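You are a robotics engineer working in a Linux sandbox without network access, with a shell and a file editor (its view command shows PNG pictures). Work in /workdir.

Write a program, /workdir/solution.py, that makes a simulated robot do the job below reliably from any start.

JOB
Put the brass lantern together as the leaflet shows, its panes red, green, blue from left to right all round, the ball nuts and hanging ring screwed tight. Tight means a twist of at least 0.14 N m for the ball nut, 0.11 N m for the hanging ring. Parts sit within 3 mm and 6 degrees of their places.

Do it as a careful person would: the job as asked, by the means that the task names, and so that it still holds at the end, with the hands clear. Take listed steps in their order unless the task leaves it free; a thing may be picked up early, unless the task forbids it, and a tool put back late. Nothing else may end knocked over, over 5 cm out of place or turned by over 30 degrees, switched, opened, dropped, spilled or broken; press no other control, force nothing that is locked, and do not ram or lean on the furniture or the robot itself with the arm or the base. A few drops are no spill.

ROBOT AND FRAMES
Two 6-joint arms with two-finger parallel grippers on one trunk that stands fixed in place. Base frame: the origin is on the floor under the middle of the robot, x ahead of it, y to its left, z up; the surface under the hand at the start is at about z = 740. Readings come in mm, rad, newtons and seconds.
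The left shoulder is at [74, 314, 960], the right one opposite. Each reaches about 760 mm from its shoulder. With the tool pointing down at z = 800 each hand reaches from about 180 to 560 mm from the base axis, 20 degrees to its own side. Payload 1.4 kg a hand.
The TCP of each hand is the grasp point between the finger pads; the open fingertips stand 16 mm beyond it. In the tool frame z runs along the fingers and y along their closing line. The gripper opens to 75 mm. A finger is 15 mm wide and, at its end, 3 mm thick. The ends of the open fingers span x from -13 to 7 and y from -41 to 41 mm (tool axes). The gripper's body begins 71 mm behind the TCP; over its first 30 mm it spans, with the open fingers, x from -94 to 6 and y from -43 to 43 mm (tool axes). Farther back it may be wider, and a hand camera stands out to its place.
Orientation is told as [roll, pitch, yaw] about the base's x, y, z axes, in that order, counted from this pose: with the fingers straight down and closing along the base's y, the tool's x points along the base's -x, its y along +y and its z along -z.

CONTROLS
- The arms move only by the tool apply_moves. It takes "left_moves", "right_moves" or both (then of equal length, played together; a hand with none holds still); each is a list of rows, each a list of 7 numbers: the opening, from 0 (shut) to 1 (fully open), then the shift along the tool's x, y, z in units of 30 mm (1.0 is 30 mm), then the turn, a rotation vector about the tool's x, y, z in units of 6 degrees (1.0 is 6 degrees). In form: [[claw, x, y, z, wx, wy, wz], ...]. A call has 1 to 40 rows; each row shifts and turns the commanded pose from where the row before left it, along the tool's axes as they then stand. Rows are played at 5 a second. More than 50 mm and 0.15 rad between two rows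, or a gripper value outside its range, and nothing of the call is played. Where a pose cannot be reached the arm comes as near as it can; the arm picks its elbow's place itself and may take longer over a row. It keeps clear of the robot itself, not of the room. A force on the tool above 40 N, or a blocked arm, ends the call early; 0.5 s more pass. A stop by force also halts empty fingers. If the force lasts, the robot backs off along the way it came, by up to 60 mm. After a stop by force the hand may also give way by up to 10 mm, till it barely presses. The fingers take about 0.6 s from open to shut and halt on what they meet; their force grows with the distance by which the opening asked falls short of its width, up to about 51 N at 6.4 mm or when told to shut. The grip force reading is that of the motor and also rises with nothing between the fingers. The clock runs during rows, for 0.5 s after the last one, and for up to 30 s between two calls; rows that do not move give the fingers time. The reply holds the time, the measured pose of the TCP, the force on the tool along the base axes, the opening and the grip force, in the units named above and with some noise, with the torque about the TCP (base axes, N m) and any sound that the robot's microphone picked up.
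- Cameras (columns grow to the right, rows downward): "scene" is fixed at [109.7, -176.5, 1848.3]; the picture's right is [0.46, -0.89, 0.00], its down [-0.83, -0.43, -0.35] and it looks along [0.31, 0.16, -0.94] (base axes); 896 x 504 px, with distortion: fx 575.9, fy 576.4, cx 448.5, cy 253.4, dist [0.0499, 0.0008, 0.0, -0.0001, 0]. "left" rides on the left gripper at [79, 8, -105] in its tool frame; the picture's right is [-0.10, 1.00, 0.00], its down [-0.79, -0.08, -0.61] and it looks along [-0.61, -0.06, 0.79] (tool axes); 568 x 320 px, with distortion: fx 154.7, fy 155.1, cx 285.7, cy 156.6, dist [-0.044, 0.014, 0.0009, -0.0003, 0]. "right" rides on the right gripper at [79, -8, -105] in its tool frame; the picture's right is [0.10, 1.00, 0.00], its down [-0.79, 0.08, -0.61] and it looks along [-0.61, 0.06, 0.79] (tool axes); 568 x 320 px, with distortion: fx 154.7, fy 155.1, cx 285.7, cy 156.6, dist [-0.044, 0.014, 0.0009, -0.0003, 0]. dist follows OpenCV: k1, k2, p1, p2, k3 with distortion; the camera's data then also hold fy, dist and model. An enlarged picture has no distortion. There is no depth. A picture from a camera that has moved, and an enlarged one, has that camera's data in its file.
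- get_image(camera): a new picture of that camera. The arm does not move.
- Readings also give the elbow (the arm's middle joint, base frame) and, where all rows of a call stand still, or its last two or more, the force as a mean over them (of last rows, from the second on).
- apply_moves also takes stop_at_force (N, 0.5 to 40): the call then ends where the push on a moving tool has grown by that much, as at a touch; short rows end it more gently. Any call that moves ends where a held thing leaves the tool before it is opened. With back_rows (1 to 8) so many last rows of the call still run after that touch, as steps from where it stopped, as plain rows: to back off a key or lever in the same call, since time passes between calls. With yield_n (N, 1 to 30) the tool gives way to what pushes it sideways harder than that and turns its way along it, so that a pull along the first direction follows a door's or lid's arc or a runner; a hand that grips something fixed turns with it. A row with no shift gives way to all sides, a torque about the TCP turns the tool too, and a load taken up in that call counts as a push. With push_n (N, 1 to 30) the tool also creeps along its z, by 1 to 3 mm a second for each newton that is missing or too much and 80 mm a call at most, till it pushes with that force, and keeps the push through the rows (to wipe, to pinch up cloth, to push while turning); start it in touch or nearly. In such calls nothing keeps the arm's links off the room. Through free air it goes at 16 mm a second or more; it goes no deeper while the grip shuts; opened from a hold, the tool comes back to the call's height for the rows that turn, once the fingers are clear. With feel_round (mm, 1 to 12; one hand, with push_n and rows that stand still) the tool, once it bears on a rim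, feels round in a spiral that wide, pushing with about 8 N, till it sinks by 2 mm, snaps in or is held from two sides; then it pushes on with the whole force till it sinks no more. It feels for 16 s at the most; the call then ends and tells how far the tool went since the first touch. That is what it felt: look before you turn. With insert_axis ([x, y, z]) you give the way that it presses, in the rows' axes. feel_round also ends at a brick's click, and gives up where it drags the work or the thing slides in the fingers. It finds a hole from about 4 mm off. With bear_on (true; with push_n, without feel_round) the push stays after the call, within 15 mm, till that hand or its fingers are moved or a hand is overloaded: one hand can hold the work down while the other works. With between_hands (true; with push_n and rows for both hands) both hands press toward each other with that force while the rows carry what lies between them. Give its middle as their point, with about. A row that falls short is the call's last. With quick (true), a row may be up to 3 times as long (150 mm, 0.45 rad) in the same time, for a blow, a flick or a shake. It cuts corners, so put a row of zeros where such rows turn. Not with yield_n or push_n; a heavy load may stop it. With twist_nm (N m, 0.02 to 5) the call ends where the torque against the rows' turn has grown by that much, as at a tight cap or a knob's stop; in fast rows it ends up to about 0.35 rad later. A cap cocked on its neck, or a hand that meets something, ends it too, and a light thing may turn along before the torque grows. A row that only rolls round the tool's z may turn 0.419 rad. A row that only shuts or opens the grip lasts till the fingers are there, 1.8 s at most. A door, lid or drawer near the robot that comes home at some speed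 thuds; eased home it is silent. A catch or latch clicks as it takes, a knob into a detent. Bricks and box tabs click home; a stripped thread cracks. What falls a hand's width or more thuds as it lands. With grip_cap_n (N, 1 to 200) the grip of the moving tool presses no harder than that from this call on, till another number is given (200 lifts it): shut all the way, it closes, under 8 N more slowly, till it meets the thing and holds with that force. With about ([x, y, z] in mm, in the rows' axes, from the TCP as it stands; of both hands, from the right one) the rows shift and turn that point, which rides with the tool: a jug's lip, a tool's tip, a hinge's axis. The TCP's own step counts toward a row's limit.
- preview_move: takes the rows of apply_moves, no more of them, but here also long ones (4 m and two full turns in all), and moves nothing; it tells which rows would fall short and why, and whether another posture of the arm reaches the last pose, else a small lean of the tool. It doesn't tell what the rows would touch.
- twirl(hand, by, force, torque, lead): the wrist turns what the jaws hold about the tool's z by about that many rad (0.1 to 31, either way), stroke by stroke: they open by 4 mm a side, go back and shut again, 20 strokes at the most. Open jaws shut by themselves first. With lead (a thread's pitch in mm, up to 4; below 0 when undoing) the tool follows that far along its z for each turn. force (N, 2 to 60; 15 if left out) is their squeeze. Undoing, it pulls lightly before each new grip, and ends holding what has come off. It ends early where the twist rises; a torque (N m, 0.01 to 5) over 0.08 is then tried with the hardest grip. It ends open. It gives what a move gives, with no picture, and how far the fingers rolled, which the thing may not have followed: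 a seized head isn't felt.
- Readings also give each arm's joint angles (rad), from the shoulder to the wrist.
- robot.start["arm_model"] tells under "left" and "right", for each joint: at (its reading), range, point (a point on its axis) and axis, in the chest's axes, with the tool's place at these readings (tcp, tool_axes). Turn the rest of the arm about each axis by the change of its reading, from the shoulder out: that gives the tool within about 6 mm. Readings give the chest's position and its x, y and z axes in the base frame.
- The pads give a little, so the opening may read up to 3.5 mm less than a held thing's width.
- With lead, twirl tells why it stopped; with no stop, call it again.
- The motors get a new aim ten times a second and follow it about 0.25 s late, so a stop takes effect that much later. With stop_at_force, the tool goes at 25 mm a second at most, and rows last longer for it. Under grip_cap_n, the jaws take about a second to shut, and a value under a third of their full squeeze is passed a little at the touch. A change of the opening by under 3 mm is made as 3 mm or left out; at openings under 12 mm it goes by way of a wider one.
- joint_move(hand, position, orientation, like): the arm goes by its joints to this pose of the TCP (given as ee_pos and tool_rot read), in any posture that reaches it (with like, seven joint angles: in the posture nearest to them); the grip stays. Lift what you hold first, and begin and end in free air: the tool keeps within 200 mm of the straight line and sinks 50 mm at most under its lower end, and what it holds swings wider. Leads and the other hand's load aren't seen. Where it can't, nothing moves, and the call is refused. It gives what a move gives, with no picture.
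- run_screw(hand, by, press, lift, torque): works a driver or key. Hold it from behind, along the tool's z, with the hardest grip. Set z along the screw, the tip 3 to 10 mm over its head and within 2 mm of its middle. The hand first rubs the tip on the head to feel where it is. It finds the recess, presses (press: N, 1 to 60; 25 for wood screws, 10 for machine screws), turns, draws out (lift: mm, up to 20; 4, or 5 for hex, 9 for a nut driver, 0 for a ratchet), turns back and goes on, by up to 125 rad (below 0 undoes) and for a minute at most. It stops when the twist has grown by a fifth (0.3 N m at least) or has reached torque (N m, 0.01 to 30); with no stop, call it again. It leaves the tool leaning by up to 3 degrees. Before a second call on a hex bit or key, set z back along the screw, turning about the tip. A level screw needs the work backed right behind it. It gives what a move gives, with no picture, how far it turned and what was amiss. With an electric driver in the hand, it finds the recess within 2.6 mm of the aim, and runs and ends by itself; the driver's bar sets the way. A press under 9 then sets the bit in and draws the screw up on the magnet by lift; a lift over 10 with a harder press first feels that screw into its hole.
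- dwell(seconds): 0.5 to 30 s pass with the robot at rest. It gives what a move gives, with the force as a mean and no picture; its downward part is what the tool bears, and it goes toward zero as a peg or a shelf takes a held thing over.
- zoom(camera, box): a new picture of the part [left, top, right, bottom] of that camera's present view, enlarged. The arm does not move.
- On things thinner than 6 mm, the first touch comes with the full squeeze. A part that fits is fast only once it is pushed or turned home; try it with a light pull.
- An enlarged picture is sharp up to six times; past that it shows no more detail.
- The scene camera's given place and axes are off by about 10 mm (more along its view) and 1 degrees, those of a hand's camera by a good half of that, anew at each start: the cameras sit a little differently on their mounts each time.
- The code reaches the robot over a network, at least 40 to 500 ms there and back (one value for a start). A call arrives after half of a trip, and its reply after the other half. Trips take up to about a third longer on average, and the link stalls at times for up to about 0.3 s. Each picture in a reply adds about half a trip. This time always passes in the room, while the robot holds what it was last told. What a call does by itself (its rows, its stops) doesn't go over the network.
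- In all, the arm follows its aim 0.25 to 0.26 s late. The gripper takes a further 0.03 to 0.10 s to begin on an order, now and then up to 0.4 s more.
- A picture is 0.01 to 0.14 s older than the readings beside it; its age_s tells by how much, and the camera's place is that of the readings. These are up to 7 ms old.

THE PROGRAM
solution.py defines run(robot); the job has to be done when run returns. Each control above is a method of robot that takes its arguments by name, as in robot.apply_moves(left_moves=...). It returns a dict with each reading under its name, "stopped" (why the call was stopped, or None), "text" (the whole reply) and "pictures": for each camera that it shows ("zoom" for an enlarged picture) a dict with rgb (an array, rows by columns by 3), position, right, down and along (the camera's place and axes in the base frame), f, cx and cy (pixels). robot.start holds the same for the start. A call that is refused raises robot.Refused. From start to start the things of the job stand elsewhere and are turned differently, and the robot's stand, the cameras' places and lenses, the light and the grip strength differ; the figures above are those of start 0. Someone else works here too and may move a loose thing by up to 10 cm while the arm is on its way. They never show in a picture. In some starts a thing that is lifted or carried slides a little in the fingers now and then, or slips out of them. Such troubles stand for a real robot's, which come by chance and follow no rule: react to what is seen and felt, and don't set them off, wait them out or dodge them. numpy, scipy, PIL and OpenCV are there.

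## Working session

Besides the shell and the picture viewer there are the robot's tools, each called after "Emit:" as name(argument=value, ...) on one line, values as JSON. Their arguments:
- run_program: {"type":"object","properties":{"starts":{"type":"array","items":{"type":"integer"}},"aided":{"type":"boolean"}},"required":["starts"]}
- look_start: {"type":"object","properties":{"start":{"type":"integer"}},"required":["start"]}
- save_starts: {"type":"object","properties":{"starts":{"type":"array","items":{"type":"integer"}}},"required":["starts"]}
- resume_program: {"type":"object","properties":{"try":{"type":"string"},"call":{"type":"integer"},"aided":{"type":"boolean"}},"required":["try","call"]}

Start 0 reads:
t: 0.0
left_ee_pos: [219.3, 507.6, 983.2]
left_tool_rot: [0.01, -0.002, 0.004]
left_wrist_force: [0.2, 0.1, -0.7]
left_moment: [0.03, -0.01, -0.03]
left_grip_width: 74.9
left_finger_force: 0.0
left_joint angles: [-0.794, 0.061, 0.0, 1.751, 1.321, 1.578, -0.791]
left_elbow: [85.0, 326.0, 1224.1]
right_ee_pos: [293.5, -411.9, 981.8]
right_tool_rot: [-0.009, -0.002, -0.004]
right_wrist_force: [0.8, 0.1, -0.4]
right_moment: [-0.02, 0.0, 0.02]
right_grip_width: 74.9
right_finger_force: 0.1
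right_joint angles: [-0.379, 0.098, 0.0, 1.716, 1.323, 1.58, -0.375]
right_elbow: [102.1, -317.1, 1223.1]
chest position: [0.1, -0.2, 960.0]
chest axes: [[1.0, -0.0004, 0.0], [0.0004, 1.0, 0.0], [0.0, 0.0, 1.0]]
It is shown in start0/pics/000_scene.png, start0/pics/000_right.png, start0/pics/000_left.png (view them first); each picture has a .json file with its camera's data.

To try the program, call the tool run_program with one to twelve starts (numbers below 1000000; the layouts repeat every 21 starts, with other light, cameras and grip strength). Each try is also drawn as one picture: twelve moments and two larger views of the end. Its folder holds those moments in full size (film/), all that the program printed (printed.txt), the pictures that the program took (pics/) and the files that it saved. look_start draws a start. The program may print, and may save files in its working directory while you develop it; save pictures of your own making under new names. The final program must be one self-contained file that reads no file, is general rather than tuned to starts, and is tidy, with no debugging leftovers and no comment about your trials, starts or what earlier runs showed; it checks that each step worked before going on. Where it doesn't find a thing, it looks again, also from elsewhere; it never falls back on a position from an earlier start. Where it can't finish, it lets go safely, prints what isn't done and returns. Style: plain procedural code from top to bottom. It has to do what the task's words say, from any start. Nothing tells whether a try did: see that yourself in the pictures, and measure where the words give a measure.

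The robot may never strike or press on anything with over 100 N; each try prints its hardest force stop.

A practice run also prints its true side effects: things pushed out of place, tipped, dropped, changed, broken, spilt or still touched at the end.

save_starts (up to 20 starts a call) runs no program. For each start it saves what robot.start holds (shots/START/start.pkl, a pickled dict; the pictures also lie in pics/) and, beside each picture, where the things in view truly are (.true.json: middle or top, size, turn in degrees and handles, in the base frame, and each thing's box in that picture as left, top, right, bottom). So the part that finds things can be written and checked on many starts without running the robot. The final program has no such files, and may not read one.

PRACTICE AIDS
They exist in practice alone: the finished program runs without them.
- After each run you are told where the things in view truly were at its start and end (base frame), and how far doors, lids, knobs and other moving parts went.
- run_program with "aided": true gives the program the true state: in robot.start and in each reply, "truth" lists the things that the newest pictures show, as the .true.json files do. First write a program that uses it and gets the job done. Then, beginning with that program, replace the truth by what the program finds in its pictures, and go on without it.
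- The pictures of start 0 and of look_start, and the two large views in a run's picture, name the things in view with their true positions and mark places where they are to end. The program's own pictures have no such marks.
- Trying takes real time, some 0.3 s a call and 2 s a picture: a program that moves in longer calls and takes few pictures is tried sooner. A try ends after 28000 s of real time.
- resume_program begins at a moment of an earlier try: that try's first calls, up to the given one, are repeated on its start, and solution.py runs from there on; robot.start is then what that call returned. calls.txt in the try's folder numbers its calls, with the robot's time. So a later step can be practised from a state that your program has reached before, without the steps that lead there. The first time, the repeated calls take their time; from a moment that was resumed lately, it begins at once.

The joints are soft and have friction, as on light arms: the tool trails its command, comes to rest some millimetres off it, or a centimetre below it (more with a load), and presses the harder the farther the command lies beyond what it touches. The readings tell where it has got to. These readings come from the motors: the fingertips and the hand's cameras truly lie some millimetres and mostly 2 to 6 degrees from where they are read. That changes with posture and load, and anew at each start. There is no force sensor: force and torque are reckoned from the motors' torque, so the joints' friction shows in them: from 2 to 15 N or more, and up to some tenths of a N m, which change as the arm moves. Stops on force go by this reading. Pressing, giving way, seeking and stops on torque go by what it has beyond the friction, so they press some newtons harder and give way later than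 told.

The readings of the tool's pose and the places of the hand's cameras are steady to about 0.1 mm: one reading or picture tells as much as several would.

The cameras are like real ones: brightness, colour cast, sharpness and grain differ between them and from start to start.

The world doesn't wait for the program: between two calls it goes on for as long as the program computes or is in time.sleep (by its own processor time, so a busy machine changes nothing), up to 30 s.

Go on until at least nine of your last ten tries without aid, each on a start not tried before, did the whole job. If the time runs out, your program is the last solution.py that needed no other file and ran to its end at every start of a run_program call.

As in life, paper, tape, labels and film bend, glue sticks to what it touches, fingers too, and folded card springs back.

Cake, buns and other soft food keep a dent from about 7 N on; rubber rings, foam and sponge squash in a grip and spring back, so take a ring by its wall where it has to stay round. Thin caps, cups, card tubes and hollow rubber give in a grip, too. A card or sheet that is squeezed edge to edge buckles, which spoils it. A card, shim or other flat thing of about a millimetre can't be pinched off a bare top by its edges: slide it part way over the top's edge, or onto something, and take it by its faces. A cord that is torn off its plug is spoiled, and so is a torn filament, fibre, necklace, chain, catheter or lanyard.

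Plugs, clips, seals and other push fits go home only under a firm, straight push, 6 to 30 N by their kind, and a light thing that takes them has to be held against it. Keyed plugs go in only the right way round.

```bash
cd /workdir; ls -laR . | head -50; cat start0/pics/*.json; nproc; free -g; python3 -c "import sys,cv2,numpy,scipy;print(sys.version,cv2.__version__,numpy.__version__,scipy.__version__)"
```

```text
.:
total 16
drwxr-xr-x  4 agent agent 4096 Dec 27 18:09 .
drwxr-xr-x 22 root  root  4096 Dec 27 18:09 ..
drwxr-xr-x  2 agent agent 4096 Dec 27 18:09 pics
drwxr-xr-x  3 agent agent 4096 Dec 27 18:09 start0

./pics:
total 8
drwxr-xr-x 2 agent agent 4096 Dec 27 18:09 .
drwxr-xr-x 4 agent agent 4096 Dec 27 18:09 ..

./start0:
total 12
drwxr-xr-x 3 agent agent 4096 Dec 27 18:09 .
drwxr-xr-x 4 agent agent 4096 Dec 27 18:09 ..
drwxr-xr-x 2 agent agent 4096 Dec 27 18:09 pics

./start0/pics:
total 1100
drwxr-xr-x 2 agent agent   4096 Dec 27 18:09 .
drwxr-xr-x 3 agent agent   4096 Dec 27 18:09 ..
-rw-r--r-- 1 agent agent    274 Jan  1  1970 000_left.json
-rw-r--r-- 1 agent agent 239450 Jan  1  1970 000_left.png
-rw-r--r-- 1 agent agent    275 Jan  1  1970 000_right.json
-rw-r--r-- 1 agent agent 227862 Jan  1  1970 000_right.png
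-rw-r--r-- 1 agent agent    271 Jan  1  1970 000_scene.json
-rw-r--r-- 1 agent agent 634578 Jan  1  1970 000_scene.png
{"position": [140.1, 514.6, 1087.6], "right": [0.0952, 0.9954, 0.0108], "down": [0.7855, -0.0818, 0.6135], "along": [0.6115, -0.0499, -0.7897], "f": 154.7, "cx": 285.7, "cy": 156.6, "fy": 155.1, "dist": [-0.044, 0.014, 0.0009, -0.0003, 0], "model": "radial", "age_s": 0.048}{"position": [213.5, -419.2, 1086.6], "right": [-0.0941, 0.9955, -0.0103], "down": [0.7854, 0.0806, 0.6137], "along": [0.6117, 0.0496, -0.7895], "f": 154.7, "cx": 285.7, "cy": 156.6, "fy": 155.1, "dist": [-0.044, 0.014, 0.0009, -0.0003, 0], "model": "radial", "age_s": 0.049}{"position": [109.7, -176.5, 1848.3], "right": [0.4637, -0.886, 0.0], "down": [-0.8298, -0.4343, -0.3505], "along": [0.3105, 0.1625, -0.9366], "f": 575.9, "cx": 448.5, "cy": 253.4, "fy": 576.4, "dist": [0.0499, 0.0008, 0.0, -0.0001, 0], "model": "radial", "age_s": 0.116}2
               total        used        free      shared  buff/cache   available
Mem:               3           0           3           0           0           3
Swap:              0           0           0
3.13.15 (main, Aug  5 2026, 12:25:43) [GCC 15.3.0] 4.12.0 2.3.5 1.16.1
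```

View /workdir/start0/pics/000_scene.png

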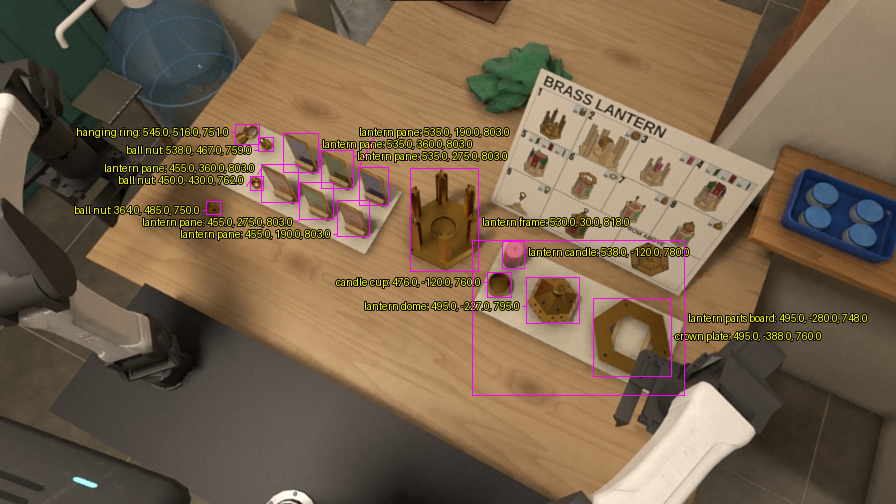

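View /workdir/start0/pics/000_right.png

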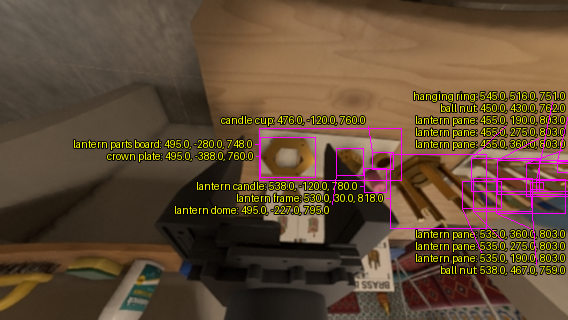

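View /workdir/start0/pics/000_left.png

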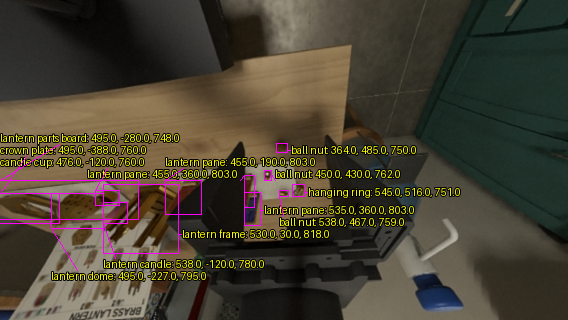

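Emit:
save_starts(starts=[0,1,2,3,4,5,6,7,8,9,10,11,12,13,14,15,16,17,18,19])

```text
shots/0: start.pkl, pics/000_scene.true.json, pics/000_right.true.json, pics/000_left.true.json
shots/1: start.pkl, pics/000_scene.true.json, pics/000_right.true.json, pics/000_left.true.json
shots/2: start.pkl, pics/000_scene.true.json, pics/000_right.true.json, pics/000_left.true.json
shots/3: start.pkl, pics/000_scene.true.json, pics/000_right.true.json, pics/000_left.true.json
shots/4: start.pkl, pics/000_scene.true.json, pics/000_right.true.json, pics/000_left.true.json
shots/5: start.pkl, pics/000_scene.true.json, pics/000_right.true.json, pics/000_left.true.json
shots/6: start.pkl, pics/000_scene.true.json, pics/000_right.true.json, pics/000_left.true.json
shots/7: start.pkl, pics/000_scene.true.json, pics/000_right.true.json, pics/000_left.true.json
shots/8: start.pkl, pics/000_scene.true.json, pics/000_right.true.json, pics/000_left.true.json
shots/9: start.pkl, pics/000_scene.true.json, pics/000_right.true.json, pics/000_left.true.json
shots/10: start.pkl, pics/000_scene.true.json, pics/000_right.true.json, pics/000_left.true.json
shots/11: start.pkl, pics/000_scene.true.json, pics/000_right.true.json, pics/000_left.true.json
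shots/12: start.pkl, pics/000_scene.true.json, pics/000_right.true.json, pics/000_left.true.json
shots/13: start.pkl, pics/000_scene.true.json, pics/000_right.true.json, pics/000_left.true.json
shots/14: start.pkl, pics/000_scene.true.json, pics/000_right.true.json, pics/000_left.true.json
shots/15: start.pkl, pics/000_scene.true.json, pics/000_right.true.json, pics/000_left.true.json
shots/16: start.pkl, pics/000_scene.true.json, pics/000_right.true.json, pics/000_left.true.json
shots/17: start.pkl, pics/000_scene.true.json, pics/000_right.true.json, pics/000_left.true.json
shots/18: start.pkl, pics/000_scene.true.json, pics/000_right.true.json, pics/000_left.true.json
shots/19: start.pkl, pics/000_scene.true.json, pics/000_right.true.json, pics/000_left.true.json
```

```bash
cd /workdir; cat > solution.py <<'E'
import numpy as np, cv2, pickle
def run(robot):
    print(robot.start.keys())
    print(robot.start['text'])
    print(robot.start['arm_model'])
    print(robot.start.get('truth'))
    print([m for m in dir(robot) if not m.startswith('_')])
    for box in ([490,60,780,300],[510,70,660,170],[620,120,780,230],[490,140,640,240],[590,190,740,300],[400,160,490,280],[470,230,590,330],[580,290,690,385],[190,115,310,225],[270,125,400,250]):
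        r=robot.zoom(camera='scene',box=box)
        print(r['text'], {k:(v if k!='rgb' else v.shape) for k,v in r['pictures']['zoom'].items()})
E
```

```text
(no output)
```

Emit:
run_program(starts=[0], aided=true)

```text
start 0: the program ran to its end; ended at 2 s after 10 calls; force stops 0; side effects: none; picture: runs/002_start0/film.png
truly, at the start (base frame, mm): lantern frame middle [530.0, 30.0, 818.0], turned -90.0 degrees; lantern pane middle [455.0, 360.0, 803.0], turned -90.0 degrees; lantern pane middle [455.0, 275.0, 803.0], turned -90.0 degrees; lantern pane middle [535.0, 360.0, 803.0], turned -90.0 degrees; lantern pane middle [455.0, 190.0, 803.0], turned -90.0 degrees; lantern pane middle [535.0, 275.0, 803.0], turned -90.0 degrees; lantern pane middle [535.0, 190.0, 803.0], turned -90.0 degrees; candle cup middle [476.0, -120.0, 760.0], turned -22.0 degrees; lantern candle middle [538.0, -120.0, 780.0], turned -90.0 degrees; crown plate middle [495.0, -388.0, 760.0], turned -90.0 degrees; lantern dome middle [495.0, -227.0, 795.0], turned -60.0 degrees; ball nut middle [450.0, 430.0, 762.0], turned -90.0 degrees; ball nut middle [364.0, 485.0, 750.0], turned -14.0 degrees; ball nut middle [538.0, 467.0, 759.0], turned 164.0 degrees; hanging ring middle [545.0, 516.0, 751.0], turned 66.0 degrees; lantern parts board middle [495.0, -280.0, 748.0], turned -90.0 degrees
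truly, at the end (base frame, mm): lantern frame middle [530.0, 30.0, 818.0], turned -90.0 degrees; lantern pane middle [455.0, 360.0, 803.0], turned -90.0 degrees; lantern pane middle [455.0, 275.0, 803.0], turned -90.0 degrees; lantern pane middle [535.0, 360.0, 803.0], turned -90.0 degrees; lantern pane middle [455.0, 190.0, 803.0], turned -90.0 degrees; lantern pane middle [535.0, 275.0, 803.0], turned -90.0 degrees; lantern pane middle [535.0, 190.0, 803.0], turned -90.0 degrees; candle cup middle [476.0, -120.0, 760.0], turned -22.0 degrees; lantern candle middle [538.0, -120.0, 780.0], turned -90.0 degrees; crown plate middle [495.0, -388.0, 760.0], turned -90.0 degrees; lantern dome middle [495.0, -227.0, 795.0], turned -60.0 degrees; ball nut middle [450.0, 430.0, 762.0], turned -90.0 degrees; ball nut middle [364.0, 485.0, 750.0], turned -14.0 degrees; ball nut middle [538.0, 467.0, 759.0], turned 164.0 degrees; hanging ring middle [545.0, 516.0, 751.0], turned 66.0 degrees; lantern parts board middle [495.0, -280.0, 748.0], turned -90.0 degrees
927.3, 'cx': -241.0, 'cy': 926.1, 'age_s': 0.088, 'rgb': (506, 896, 3)}
4.62 times; it has an f, cx and cy of its own {'position': array([ 109.7, -176.5, 1848.3]), 'right': array([ 0.4637, -0.886 ,  0.    ]), 'down': array([-0.8298, -0.4343, -0.3505]), 'along': array([ 0.3105,  0.1625, -0.9366]), 'f': 2662.0, 'cx': -699.7, 'cy': 611.8, 'age_s': 0.114, 'rgb': (506, 896, 3)}
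5.07 times; it has an f, cx and cy of its own {'position': array([ 109.7, -176.5, 1848.3]), 'right': array([ 0.4637, -0.886 ,  0.    ]), 'down': array([-0.8298, -0.4343, -0.3505]), 'along': array([ 0.3105,  0.1625, -0.9366]), 'f': 2920.3, 'cx': -139.9, 'cy': 573.1, 'age_s': 0.073, 'rgb': (506, 896, 3)}
4.62 times; it has an f, cx and cy of its own {'position': array([ 109.7, -176.5, 1848.3]), 'right': array([ 0.4637, -0.886 ,  0.    ]), 'down': array([-0.8298, -0.4343, -0.3505]), 'along': array([ 0.3105,  0.1625, -0.9366]), 'f': 2658.1, 'cx': -542.1, 'cy': 291.3, 'age_s': 0.089, 'rgb': (506, 896, 3)}
4.22 times; it has an f, cx and cy of its own {'position': array([ 109.7, -176.5, 1848.3]), 'right': array([ 0.4637, -0.886 ,  0.    ]), 'down': array([-0.8298, -0.4343, -0.3505]), 'along': array([ 0.3105,  0.1625, -0.9366]), 'f': 2431.0, 'cx': 462.6, 'cy': 393.3, 'age_s': 0.105, 'rgb': (506, 896, 3)}
5.06 times; it has an f, cx and cy of its own {'position': array([ 109.7, -176.5, 1848.3]), 'right': array([ 0.4637, -0.886 ,  0.    ]), 'down': array([-0.8298, -0.4343, -0.3505]), 'along': array([ 0.3105,  0.1625, -0.9366]), 'f': 2915.7, 'cx': 36.5, 'cy': 118.4, 'age_s': 0.064, 'rgb': (506, 896, 3)}
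5.35 times; it has an f, cx and cy of its own {'position': array([ 109.7, -176.5, 1848.3]), 'right': array([ 0.4637, -0.886 ,  0.    ]), 'down': array([-0.8298, -0.4343, -0.3505]), 'along': array([ 0.3105,  0.1625, -0.9366]), 'f': 3079.6, 'cx': -541.9, 'cy': -193.9, 'age_s': 0.09, 'rgb': (506, 896, 3)}
4.62 times; it has an f, cx and cy of its own {'position': array([ 109.7, -176.5, 1848.3]), 'right': array([ 0.4637, -0.886 ,  0.    ]), 'down': array([-0.8298, -0.4343, -0.3505]), 'along': array([ 0.3105,  0.1625, -0.9366]), 'f': 2662.0, 'cx': 1357.6, 'cy': 635.3, 'age_s': 0.116, 'rgb': (506, 896, 3)}
4.06 times; it has an f, cx and cy of its own {'position': array([ 109.7, -176.5, 1848.3]), 'right': array([ 0.4637, -0.886 ,  0.    ]), 'down': array([-0.8298, -0.4343, -0.3505]), 'along': array([ 0.3105,  0.1625, -0.9366]), 'f': 2338.2, 'cx': 906.6, 'cy': 519.3, 'age_s': 0.075, 'rgb': (506, 896, 3)}
```

```bash
cd /workdir; ls -R runs | head -80; head -c 7000 runs/002_start0/printed.txt; cat runs/002_start0/calls.txt; cat shots/0/pics/000_scene.true.json
```

```text
runs:
002_start0

runs/002_start0:
calls.txt
film
film.png
pics
printed.txt
solution.py

runs/002_start0/film:
00_0s.png
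01_0s.png
02_0s.png
03_0s.png
04_0s.png
05_0s.png
06_2s.png
07_2s.png
08_2s.png
09_2s.png
10_2s.png
11_2s.png

runs/002_start0/pics:
000_left.json
000_left.png
000_right.json
000_right.png
000_scene.json
000_scene.png
001_zoom.json
001_zoom.png
002_zoom.json
002_zoom.png
003_zoom.json
003_zoom.png
004_zoom.json
004_zoom.png
005_zoom.json
005_zoom.png
006_zoom.json
006_zoom.png
007_zoom.json
007_zoom.png
008_zoom.json
008_zoom.png
009_zoom.json
009_zoom.png
010_zoom.json
010_zoom.png
dict_keys(['stopped', 'text', 't', 'left_ee_pos', 'left_tool_rot', 'left_wrist_force', 'left_moment', 'left_grip_width', 'left_finger_force', 'left_joint angles', 'left_elbow', 'right_ee_pos', 'right_tool_rot', 'right_wrist_force', 'right_moment', 'right_grip_width', 'right_finger_force', 'right_joint angles', 'right_elbow', 'chest position', 'chest axes', 'truth', 'pictures', 'arm_model'])
t: 0.0
left_ee_pos: [219.3, 507.6, 983.2]
left_tool_rot: [0.01, -0.002, 0.004]
left_wrist_force: [0.2, 0.1, -0.7]
left_moment: [0.03, -0.01, -0.03]
left_grip_width: 74.9
left_finger_force: 0.0
left_joint angles: [-0.794, 0.061, 0.0, 1.751, 1.321, 1.578, -0.791]
left_elbow: [85.0, 326.0, 1224.1]
right_ee_pos: [293.5, -411.9, 981.8]
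right_tool_rot: [-0.009, -0.002, -0.004]
right_wrist_force: [0.8, 0.1, -0.4]
right_moment: [-0.02, 0.0, 0.02]
right_grip_width: 74.9
right_finger_force: 0.1
right_joint angles: [-0.379, 0.098, 0.0, 1.716, 1.323, 1.58, -0.375]
right_elbow: [102.1, -317.1, 1223.1]
chest position: [0.1, -0.2, 960.0]
chest axes: [[1.0, -0.0004, 0.0], [0.0004, 1.0, 0.0], [0.0, 0.0, 1.0]]
{'left': {'at': [-0.79395, 0.06074, 0.0, 1.74987, 1.32156, 1.5769, -0.79098], 'range': [[-2.58309, 3.01942], [-1.53589, 2.05949], [0.0, 0.0], [0.03491, 3.05433], [-1.53589, 1.53589], [0.03491, 3.10669], [-2.05949, 2.05949]], 'point': [[60.0, 300.0, -40.9], [74.0, 314.2, 0.0], [74.0, 314.2, 0.0], [85.3, 325.7, 263.5], [262.1, 505.6, 263.6], [290.3, 534.2, 189.9], [262.6, 506.5, 154.3]], 'axis': [[0.0, 0.0, -1.0], [-0.7131, 0.701, 0.0], [0.0, 0.0, 0.0], [-0.7131, 0.701, 0.0], [-0.7131, 0.701, 0.0], [0.701, 0.7131, 0.0093], [-0.0021, -0.0109, 0.9999]], 'slides': [False, False, False, False, False, False, False], 'tcp': [218.9, 507.8, 23.2], 'tool_axes': [[-1.0, -0.0031, -0.0021], [-0.0031, 0.9999, 0.0109], [0.0021, 0.0109, -0.9999]]}, 'right': {'at': [-0.37856, 0.09774, 0.0, 1.71548, 1.32279, 1.57882, -0.37594], 'range': [[-2.58309, 3.01942], [-1.53589, 2.05949], [0.0, 0.0], [0.03491, 3.05433], [-1.53589, 1.53589], [0.03491, 3.10669], [-2.05949, 2.05949]], 'point': [[60.0, -300.0, -40.9], [78.6, -307.4, 0.0], [78.6, -307.4, 0.0], [102.5, -316.9, 262.7], [336.9, -410.1, 262.2], [374.0, -424.9, 188.4], [337.4, -410.6, 152.9]], 'axis': [[0.0, 0.0, 1.0], [0.3696, 0.9292, 0.0], [0.0, 0.0, 0.0], [0.3696, 0.9292, 0.0], [0.3696, 0.9292, 0.0], [-0.9292, 0.3695, -0.0056], [0.0023, -0.0095, -1.0]], 'slides': [False, False, False, False, False, False, False], 'tcp': [293.7, -411.7, 21.8], 'tool_axes': [[-1.0, 0.0026, -0.0023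], [0.0026, 1.0, -0.0095], [0.0023, -0.0095, -1.0]]}}
[{'name': 'lantern frame', 'centre': [530.0, 30.0, 818.0], 'size': [160.0, 139.0, 157.0], 'yaw': -90.0, 'tilt': 0, 'foot_top_z': [740.0, 897.0]}, {'name': 'lantern pane', 'centre': [455.0, 360.0, 803.0], 'size': [52.0, 5.0, 110.0], 'yaw': -90.0, 'tilt': 0, 'foot_top_z': [748.0, 858.0]}, {'name': 'lantern pane', 'centre': [455.0, 275.0, 803.0], 'size': [52.0, 5.0, 110.0], 'yaw': -90.0, 'tilt': 0, 'foot_top_z': [748.0, 858.0]}, {'name': 'lantern pane', 'centre': [535.0, 360.0, 803.0], 'size': [52.0, 5.0, 110.0], 'yaw': -90.0, 'tilt': 0, 'foot_top_z': [748.0, 858.0]}, {'name': 'lantern pane', 'centre': [455.0, 190.0, 803.0], 'size': [52.0, 5.0, 110.0], 'yaw': -90.0, 'tilt': 0, 'foot_top_z': [748.0, 858.0]}, {'name': 'lantern pane', 'centre': [535.0, 275.0, 803.0], 'size': [52.0, 5.0, 110.0], 'yaw': -90.0, 'tilt': 0, 'foot_top_z': [748.0, 858.0]}, {'name': 'lantern pane', 'centre': [535.0, 190.0, 803.0], 'size': [52.0, 5.0, 110.0], 'yaw': -90.0, 'tilt': 0, 'foot_top_z': [748.0, 858.0]}, {'name': 'candle cup', 'centre': [476.0, -120.0, 760.0], 'size': [46.0, 44.0, 24.0], 'yaw': -22.0, 'tilt': 0, 'foot_top_z': [748.0, 772.0]}, {'name': 'lantern candle', 'centre': [538.0, -120.0, 780.0], 'size': [36.0, 36.0, 64.0], 'yaw': -90.0, 'tilt': 0, 'foot_top_z': [748.0, 812.0]}, {'name': 'crown plate', 'centre': [495.0, -388.0, 760.0], 'size': [154.0, 133.0, 8.0], 'yaw': -90.0, 'tilt': 0, 'foot_top_z': [756.0, 764.0]}, {'name': 'lantern dome', 'centre': [495.0, -227.0, 795.0], 'size': [100.0, 87.0, 95.0], 'yaw': -60.0, 'tilt': 0, 'foot_top_z': [748.0, 843.0]}, {'name': 'ball nut', 'centre': [450.0, 430.0, 762.0], 'size': [22.0, 22.0, 29.0], 'yaw': -90.0, 'tilt': 0, 'foot_top_z': [748.0, 777.0]}, {'name': 'ball nut', 'centre': [364.0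, 485.0, 750.0], 'size': [22.0, 22.0, 29.0], 'yaw': -14.0, 'tilt': 110, 'foot_top_z': [731.0, 769.0]}, {'name': 'ball nut', 'centre': [538.0, 467.0, 759.0], 'size': [22.0, 22.0, 29.0], 'yaw': 164.0, 'tilt': 88, 'foot_top_z': [744.0, 774.0]}, {'name': 'hanging ring', 'centre': [545.0, 516.0, 751.0], 'size': [39.0, 22.0, 52.0], 'yaw': 66.0, 'tilt': 90, 'foot_top_z': [740.0, 762.0]}, {'name': 'lantern parts board', 'centre': [495.0, -280.0, 748.0], 'size': [380.0, 160.0, 16.0], 'yaw': -90.0, 'tilt': 0, 'foot_top_z': [740.0, 756.0]}]
['Refused', 'start']
2.12 times; it has an f, cx and cy of its own {'position': array([ 109.7, -176.5, 1848.3]), 'right': array([ 0.4637, -0.886 ,  0.    ]), 'down': array([-0.8298, -0.4343, -0.3505]), 'along': array([ 0.3105,  0.1625, -0.9366]), 'f': 1219.9, 'cx': 58.8, 'cy': 406.9, 'age_s': 0.129, 'rgb': (506, 896, 3)}
5.08 times; it has an f, cx and cy of its own {'position': array([ 109.7, -176.5, 1848.3]), 'right': array([ 0.4637, -0.886 ,  0.    ]), 'down': array([-0.8298, -0.4343, -0.3505]), 'along': array([ 0.3105,  0.1625, -0.9366]), 'f': 2927.3, 'cx': -241.0, 'cy': 926.1, 'age_s': 0.088, 'rgb': (506, 896, 3)}
4.62 times; it has an f, cx and cy of its own {'position': array([ 109.7, -176.5, 1848.3]), 'right': array([ 0.4637, -0.886 ,  0.    ]), 'down': array([-0.8298, -0.4343, -0.3505]), 'along': array([ 0.3105,  0.1625, -0.9366]), 'f': 2662.0, 'cx': -699.7, 'cy': 611.8, 'age_s': 0.114, 'rgb': (506, 896, 3)}
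5.07 times; it has an f, cx and cy of its own {'position': array([ 109.7, -176.5, 1848.3]), 'right': array([ 0.4637, -0.886 ,  0.    ]), 'down': array([-0.8298, -0.4343, -0.3505]), 'along': array([ 0.3105,  0.1625, -0.9366]), 'f': 2920.3, 'cx': -139.9, 'cy': 573.1, 'age_s': 0.073, 'rgb': (506, 896, 3)}
4.62 times; it has an f, cx and cy of its own {'position': array([ 109.7, -176.5, 1848.3]), 'right': array([ 0.4637, -0.886 ,  0.    ]), 'down': array([-0.8298, -0.4343, -0.3505]), 'along': array([ 0.3105,  0.1625, -0.9366]), 'f': 2658.1, 'cx': -542.1, 'cy': 291.3, 'age_s': 0.089, 'rgb': (506, 896, 3)}
4.22 times; it has an f, cx and cy of its own {'position': array([ 109.7, -176.5, 1848.3]), 'right': array([ 0.4637, -0.886 ,  0.    ]), 'down': array([-0.8298, -0.4343, -0.3505]), 'along': array([ 0.3105,  0.1625, -0.9366]), 'f': 2431.0, 'cx': 462.6, 'cy': 393.3, 'age_s': 0.105, 'rgb': (506, 896, 3)}
5.06 times; it has an f, cx and cy of its own {'position': array([ 109.7, -176.5, 1848.3]), 'right': array([ 0.4637, -0.886 ,  0.    ]), 'down': array([-0.8298, -0.4343, -0.3505]), 'along': array([ 0.3105,  0.1625, -0.9366]), 'f': 2915.7, 'cx': 36.5, 'cy': 118.4, 'age_s': 0.064, 'rgb': (506, 1 0.1 s zoom
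2 0.2 s zoom
3 0.4 s zoom
4 0.6 s zoom
5 0.7 s zoom
6 0.9 s zoom
7 1.0 s zoom
8 1.2 s zoom
9 1.3 s zoom
10 1.5 s zoom
{"time_s": 0.0, "things": [{"name": "lantern frame", "centre": [530.0, 30.0, 818.0], "size": [160.0, 139.0, 157.0], "yaw": -90.0, "tilt": 0, "foot_top_z": [740.0, 897.0], "box": [410, 168, 478, 271]}, {"name": "lantern pane", "centre": [455.0, 360.0, 803.0], "size": [52.0, 5.0, 110.0], "yaw": -90.0, "tilt": 0, "foot_top_z": [748.0, 858.0], "box": [261, 164, 298, 202]}, {"name": "lantern pane", "centre": [455.0, 275.0, 803.0], "size": [52.0, 5.0, 110.0], "yaw": -90.0, "tilt": 0, "foot_top_z": [748.0, 858.0], "box": [299, 182, 333, 219]}, {"name": "lantern pane", "centre": [535.0, 360.0, 803.0], "size": [52.0, 5.0, 110.0], "yaw": -90.0, "tilt": 0, "foot_top_z": [748.0, 858.0], "box": [283, 133, 318, 172]}, {"name": "lantern pane", "centre": [455.0, 190.0, 803.0], "size": [52.0, 5.0, 110.0], "yaw": -90.0, "tilt": 0, "foot_top_z": [748.0, 858.0], "box": [337, 200, 369, 236]}, {"name": "lantern pane", "centre": [535.0, 275.0, 803.0], "size": [52.0, 5.0, 110.0], "yaw": -90.0, "tilt": 0, "foot_top_z": [748.0, 858.0], "box": [321, 150, 353, 188]}, {"name": "lantern pane", "centre": [535.0, 190.0, 803.0], "size": [52.0, 5.0, 110.0], "yaw": -90.0, "tilt": 0, "foot_top_z": [748.0, 858.0], "box": [359, 167, 388, 205]}, {"name": "candle cup", "centre": [476.0, -120.0, 760.0], "size": [46.0, 44.0, 24.0], "yaw": -22.0, "tilt": 0, "foot_top_z": [748.0, 772.0], "box": [487, 272, 511, 297]}, {"name": "lantern candle", "centre": [538.0, -120.0, 780.0], "size": [36.0, 36.0, 64.0], "yaw": -90.0, "tilt": 0, "foot_top_z": [748.0, 812.0], "box": [502, 241, 524, 268]}, {"name": "crown plate", "centre": [495.0, -388.0, 760.0], "size": [154.0, 133.0, 8.0], "yaw": -90.0, "tilt": 0,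 "foot_top_z": [756.0, 764.0], "box": [593, 298, 671, 376]}, {"name": "lantern dome", "centre": [495.0, -227.0, 795.0], "size": [100.0, 87.0, 95.0], "yaw": -60.0, "tilt": 0, "foot_top_z": [748.0, 843.0], "box": [526, 277, 579, 323]}, {"name": "ball nut", "centre": [450.0, 430.0, 762.0], "size": [22.0, 22.0, 29.0], "yaw": -90.0, "tilt": 0, "foot_top_z": [748.0, 777.0], "box": [250, 176, 263, 190]}, {"name": "ball nut", "centre": [364.0, 485.0, 750.0], "size": [22.0, 22.0, 29.0], "yaw": -14.0, "tilt": 110, "foot_top_z": [731.0, 769.0], "box": [206, 201, 220, 214]}, {"name": "ball nut", "centre": [538.0, 467.0, 759.0], "size": [22.0, 22.0, 29.0], "yaw": 164.0, "tilt": 88, "foot_top_z": [744.0, 774.0], "box": [258, 137, 273, 151]}, {"name": "hanging ring", "centre": [545.0, 516.0, 751.0], "size": [39.0, 22.0, 52.0], "yaw": 66.0, "tilt": 90, "foot_top_z": [740.0, 762.0], "box": [235, 124, 259, 144]}, {"name": "lantern parts board", "centre": [495.0, -280.0, 748.0], "size": [380.0, 160.0, 16.0], "yaw": -90.0, "tilt": 0, "foot_top_z": [740.0, 756.0], "box": [472, 240, 684, 395]}]}
```

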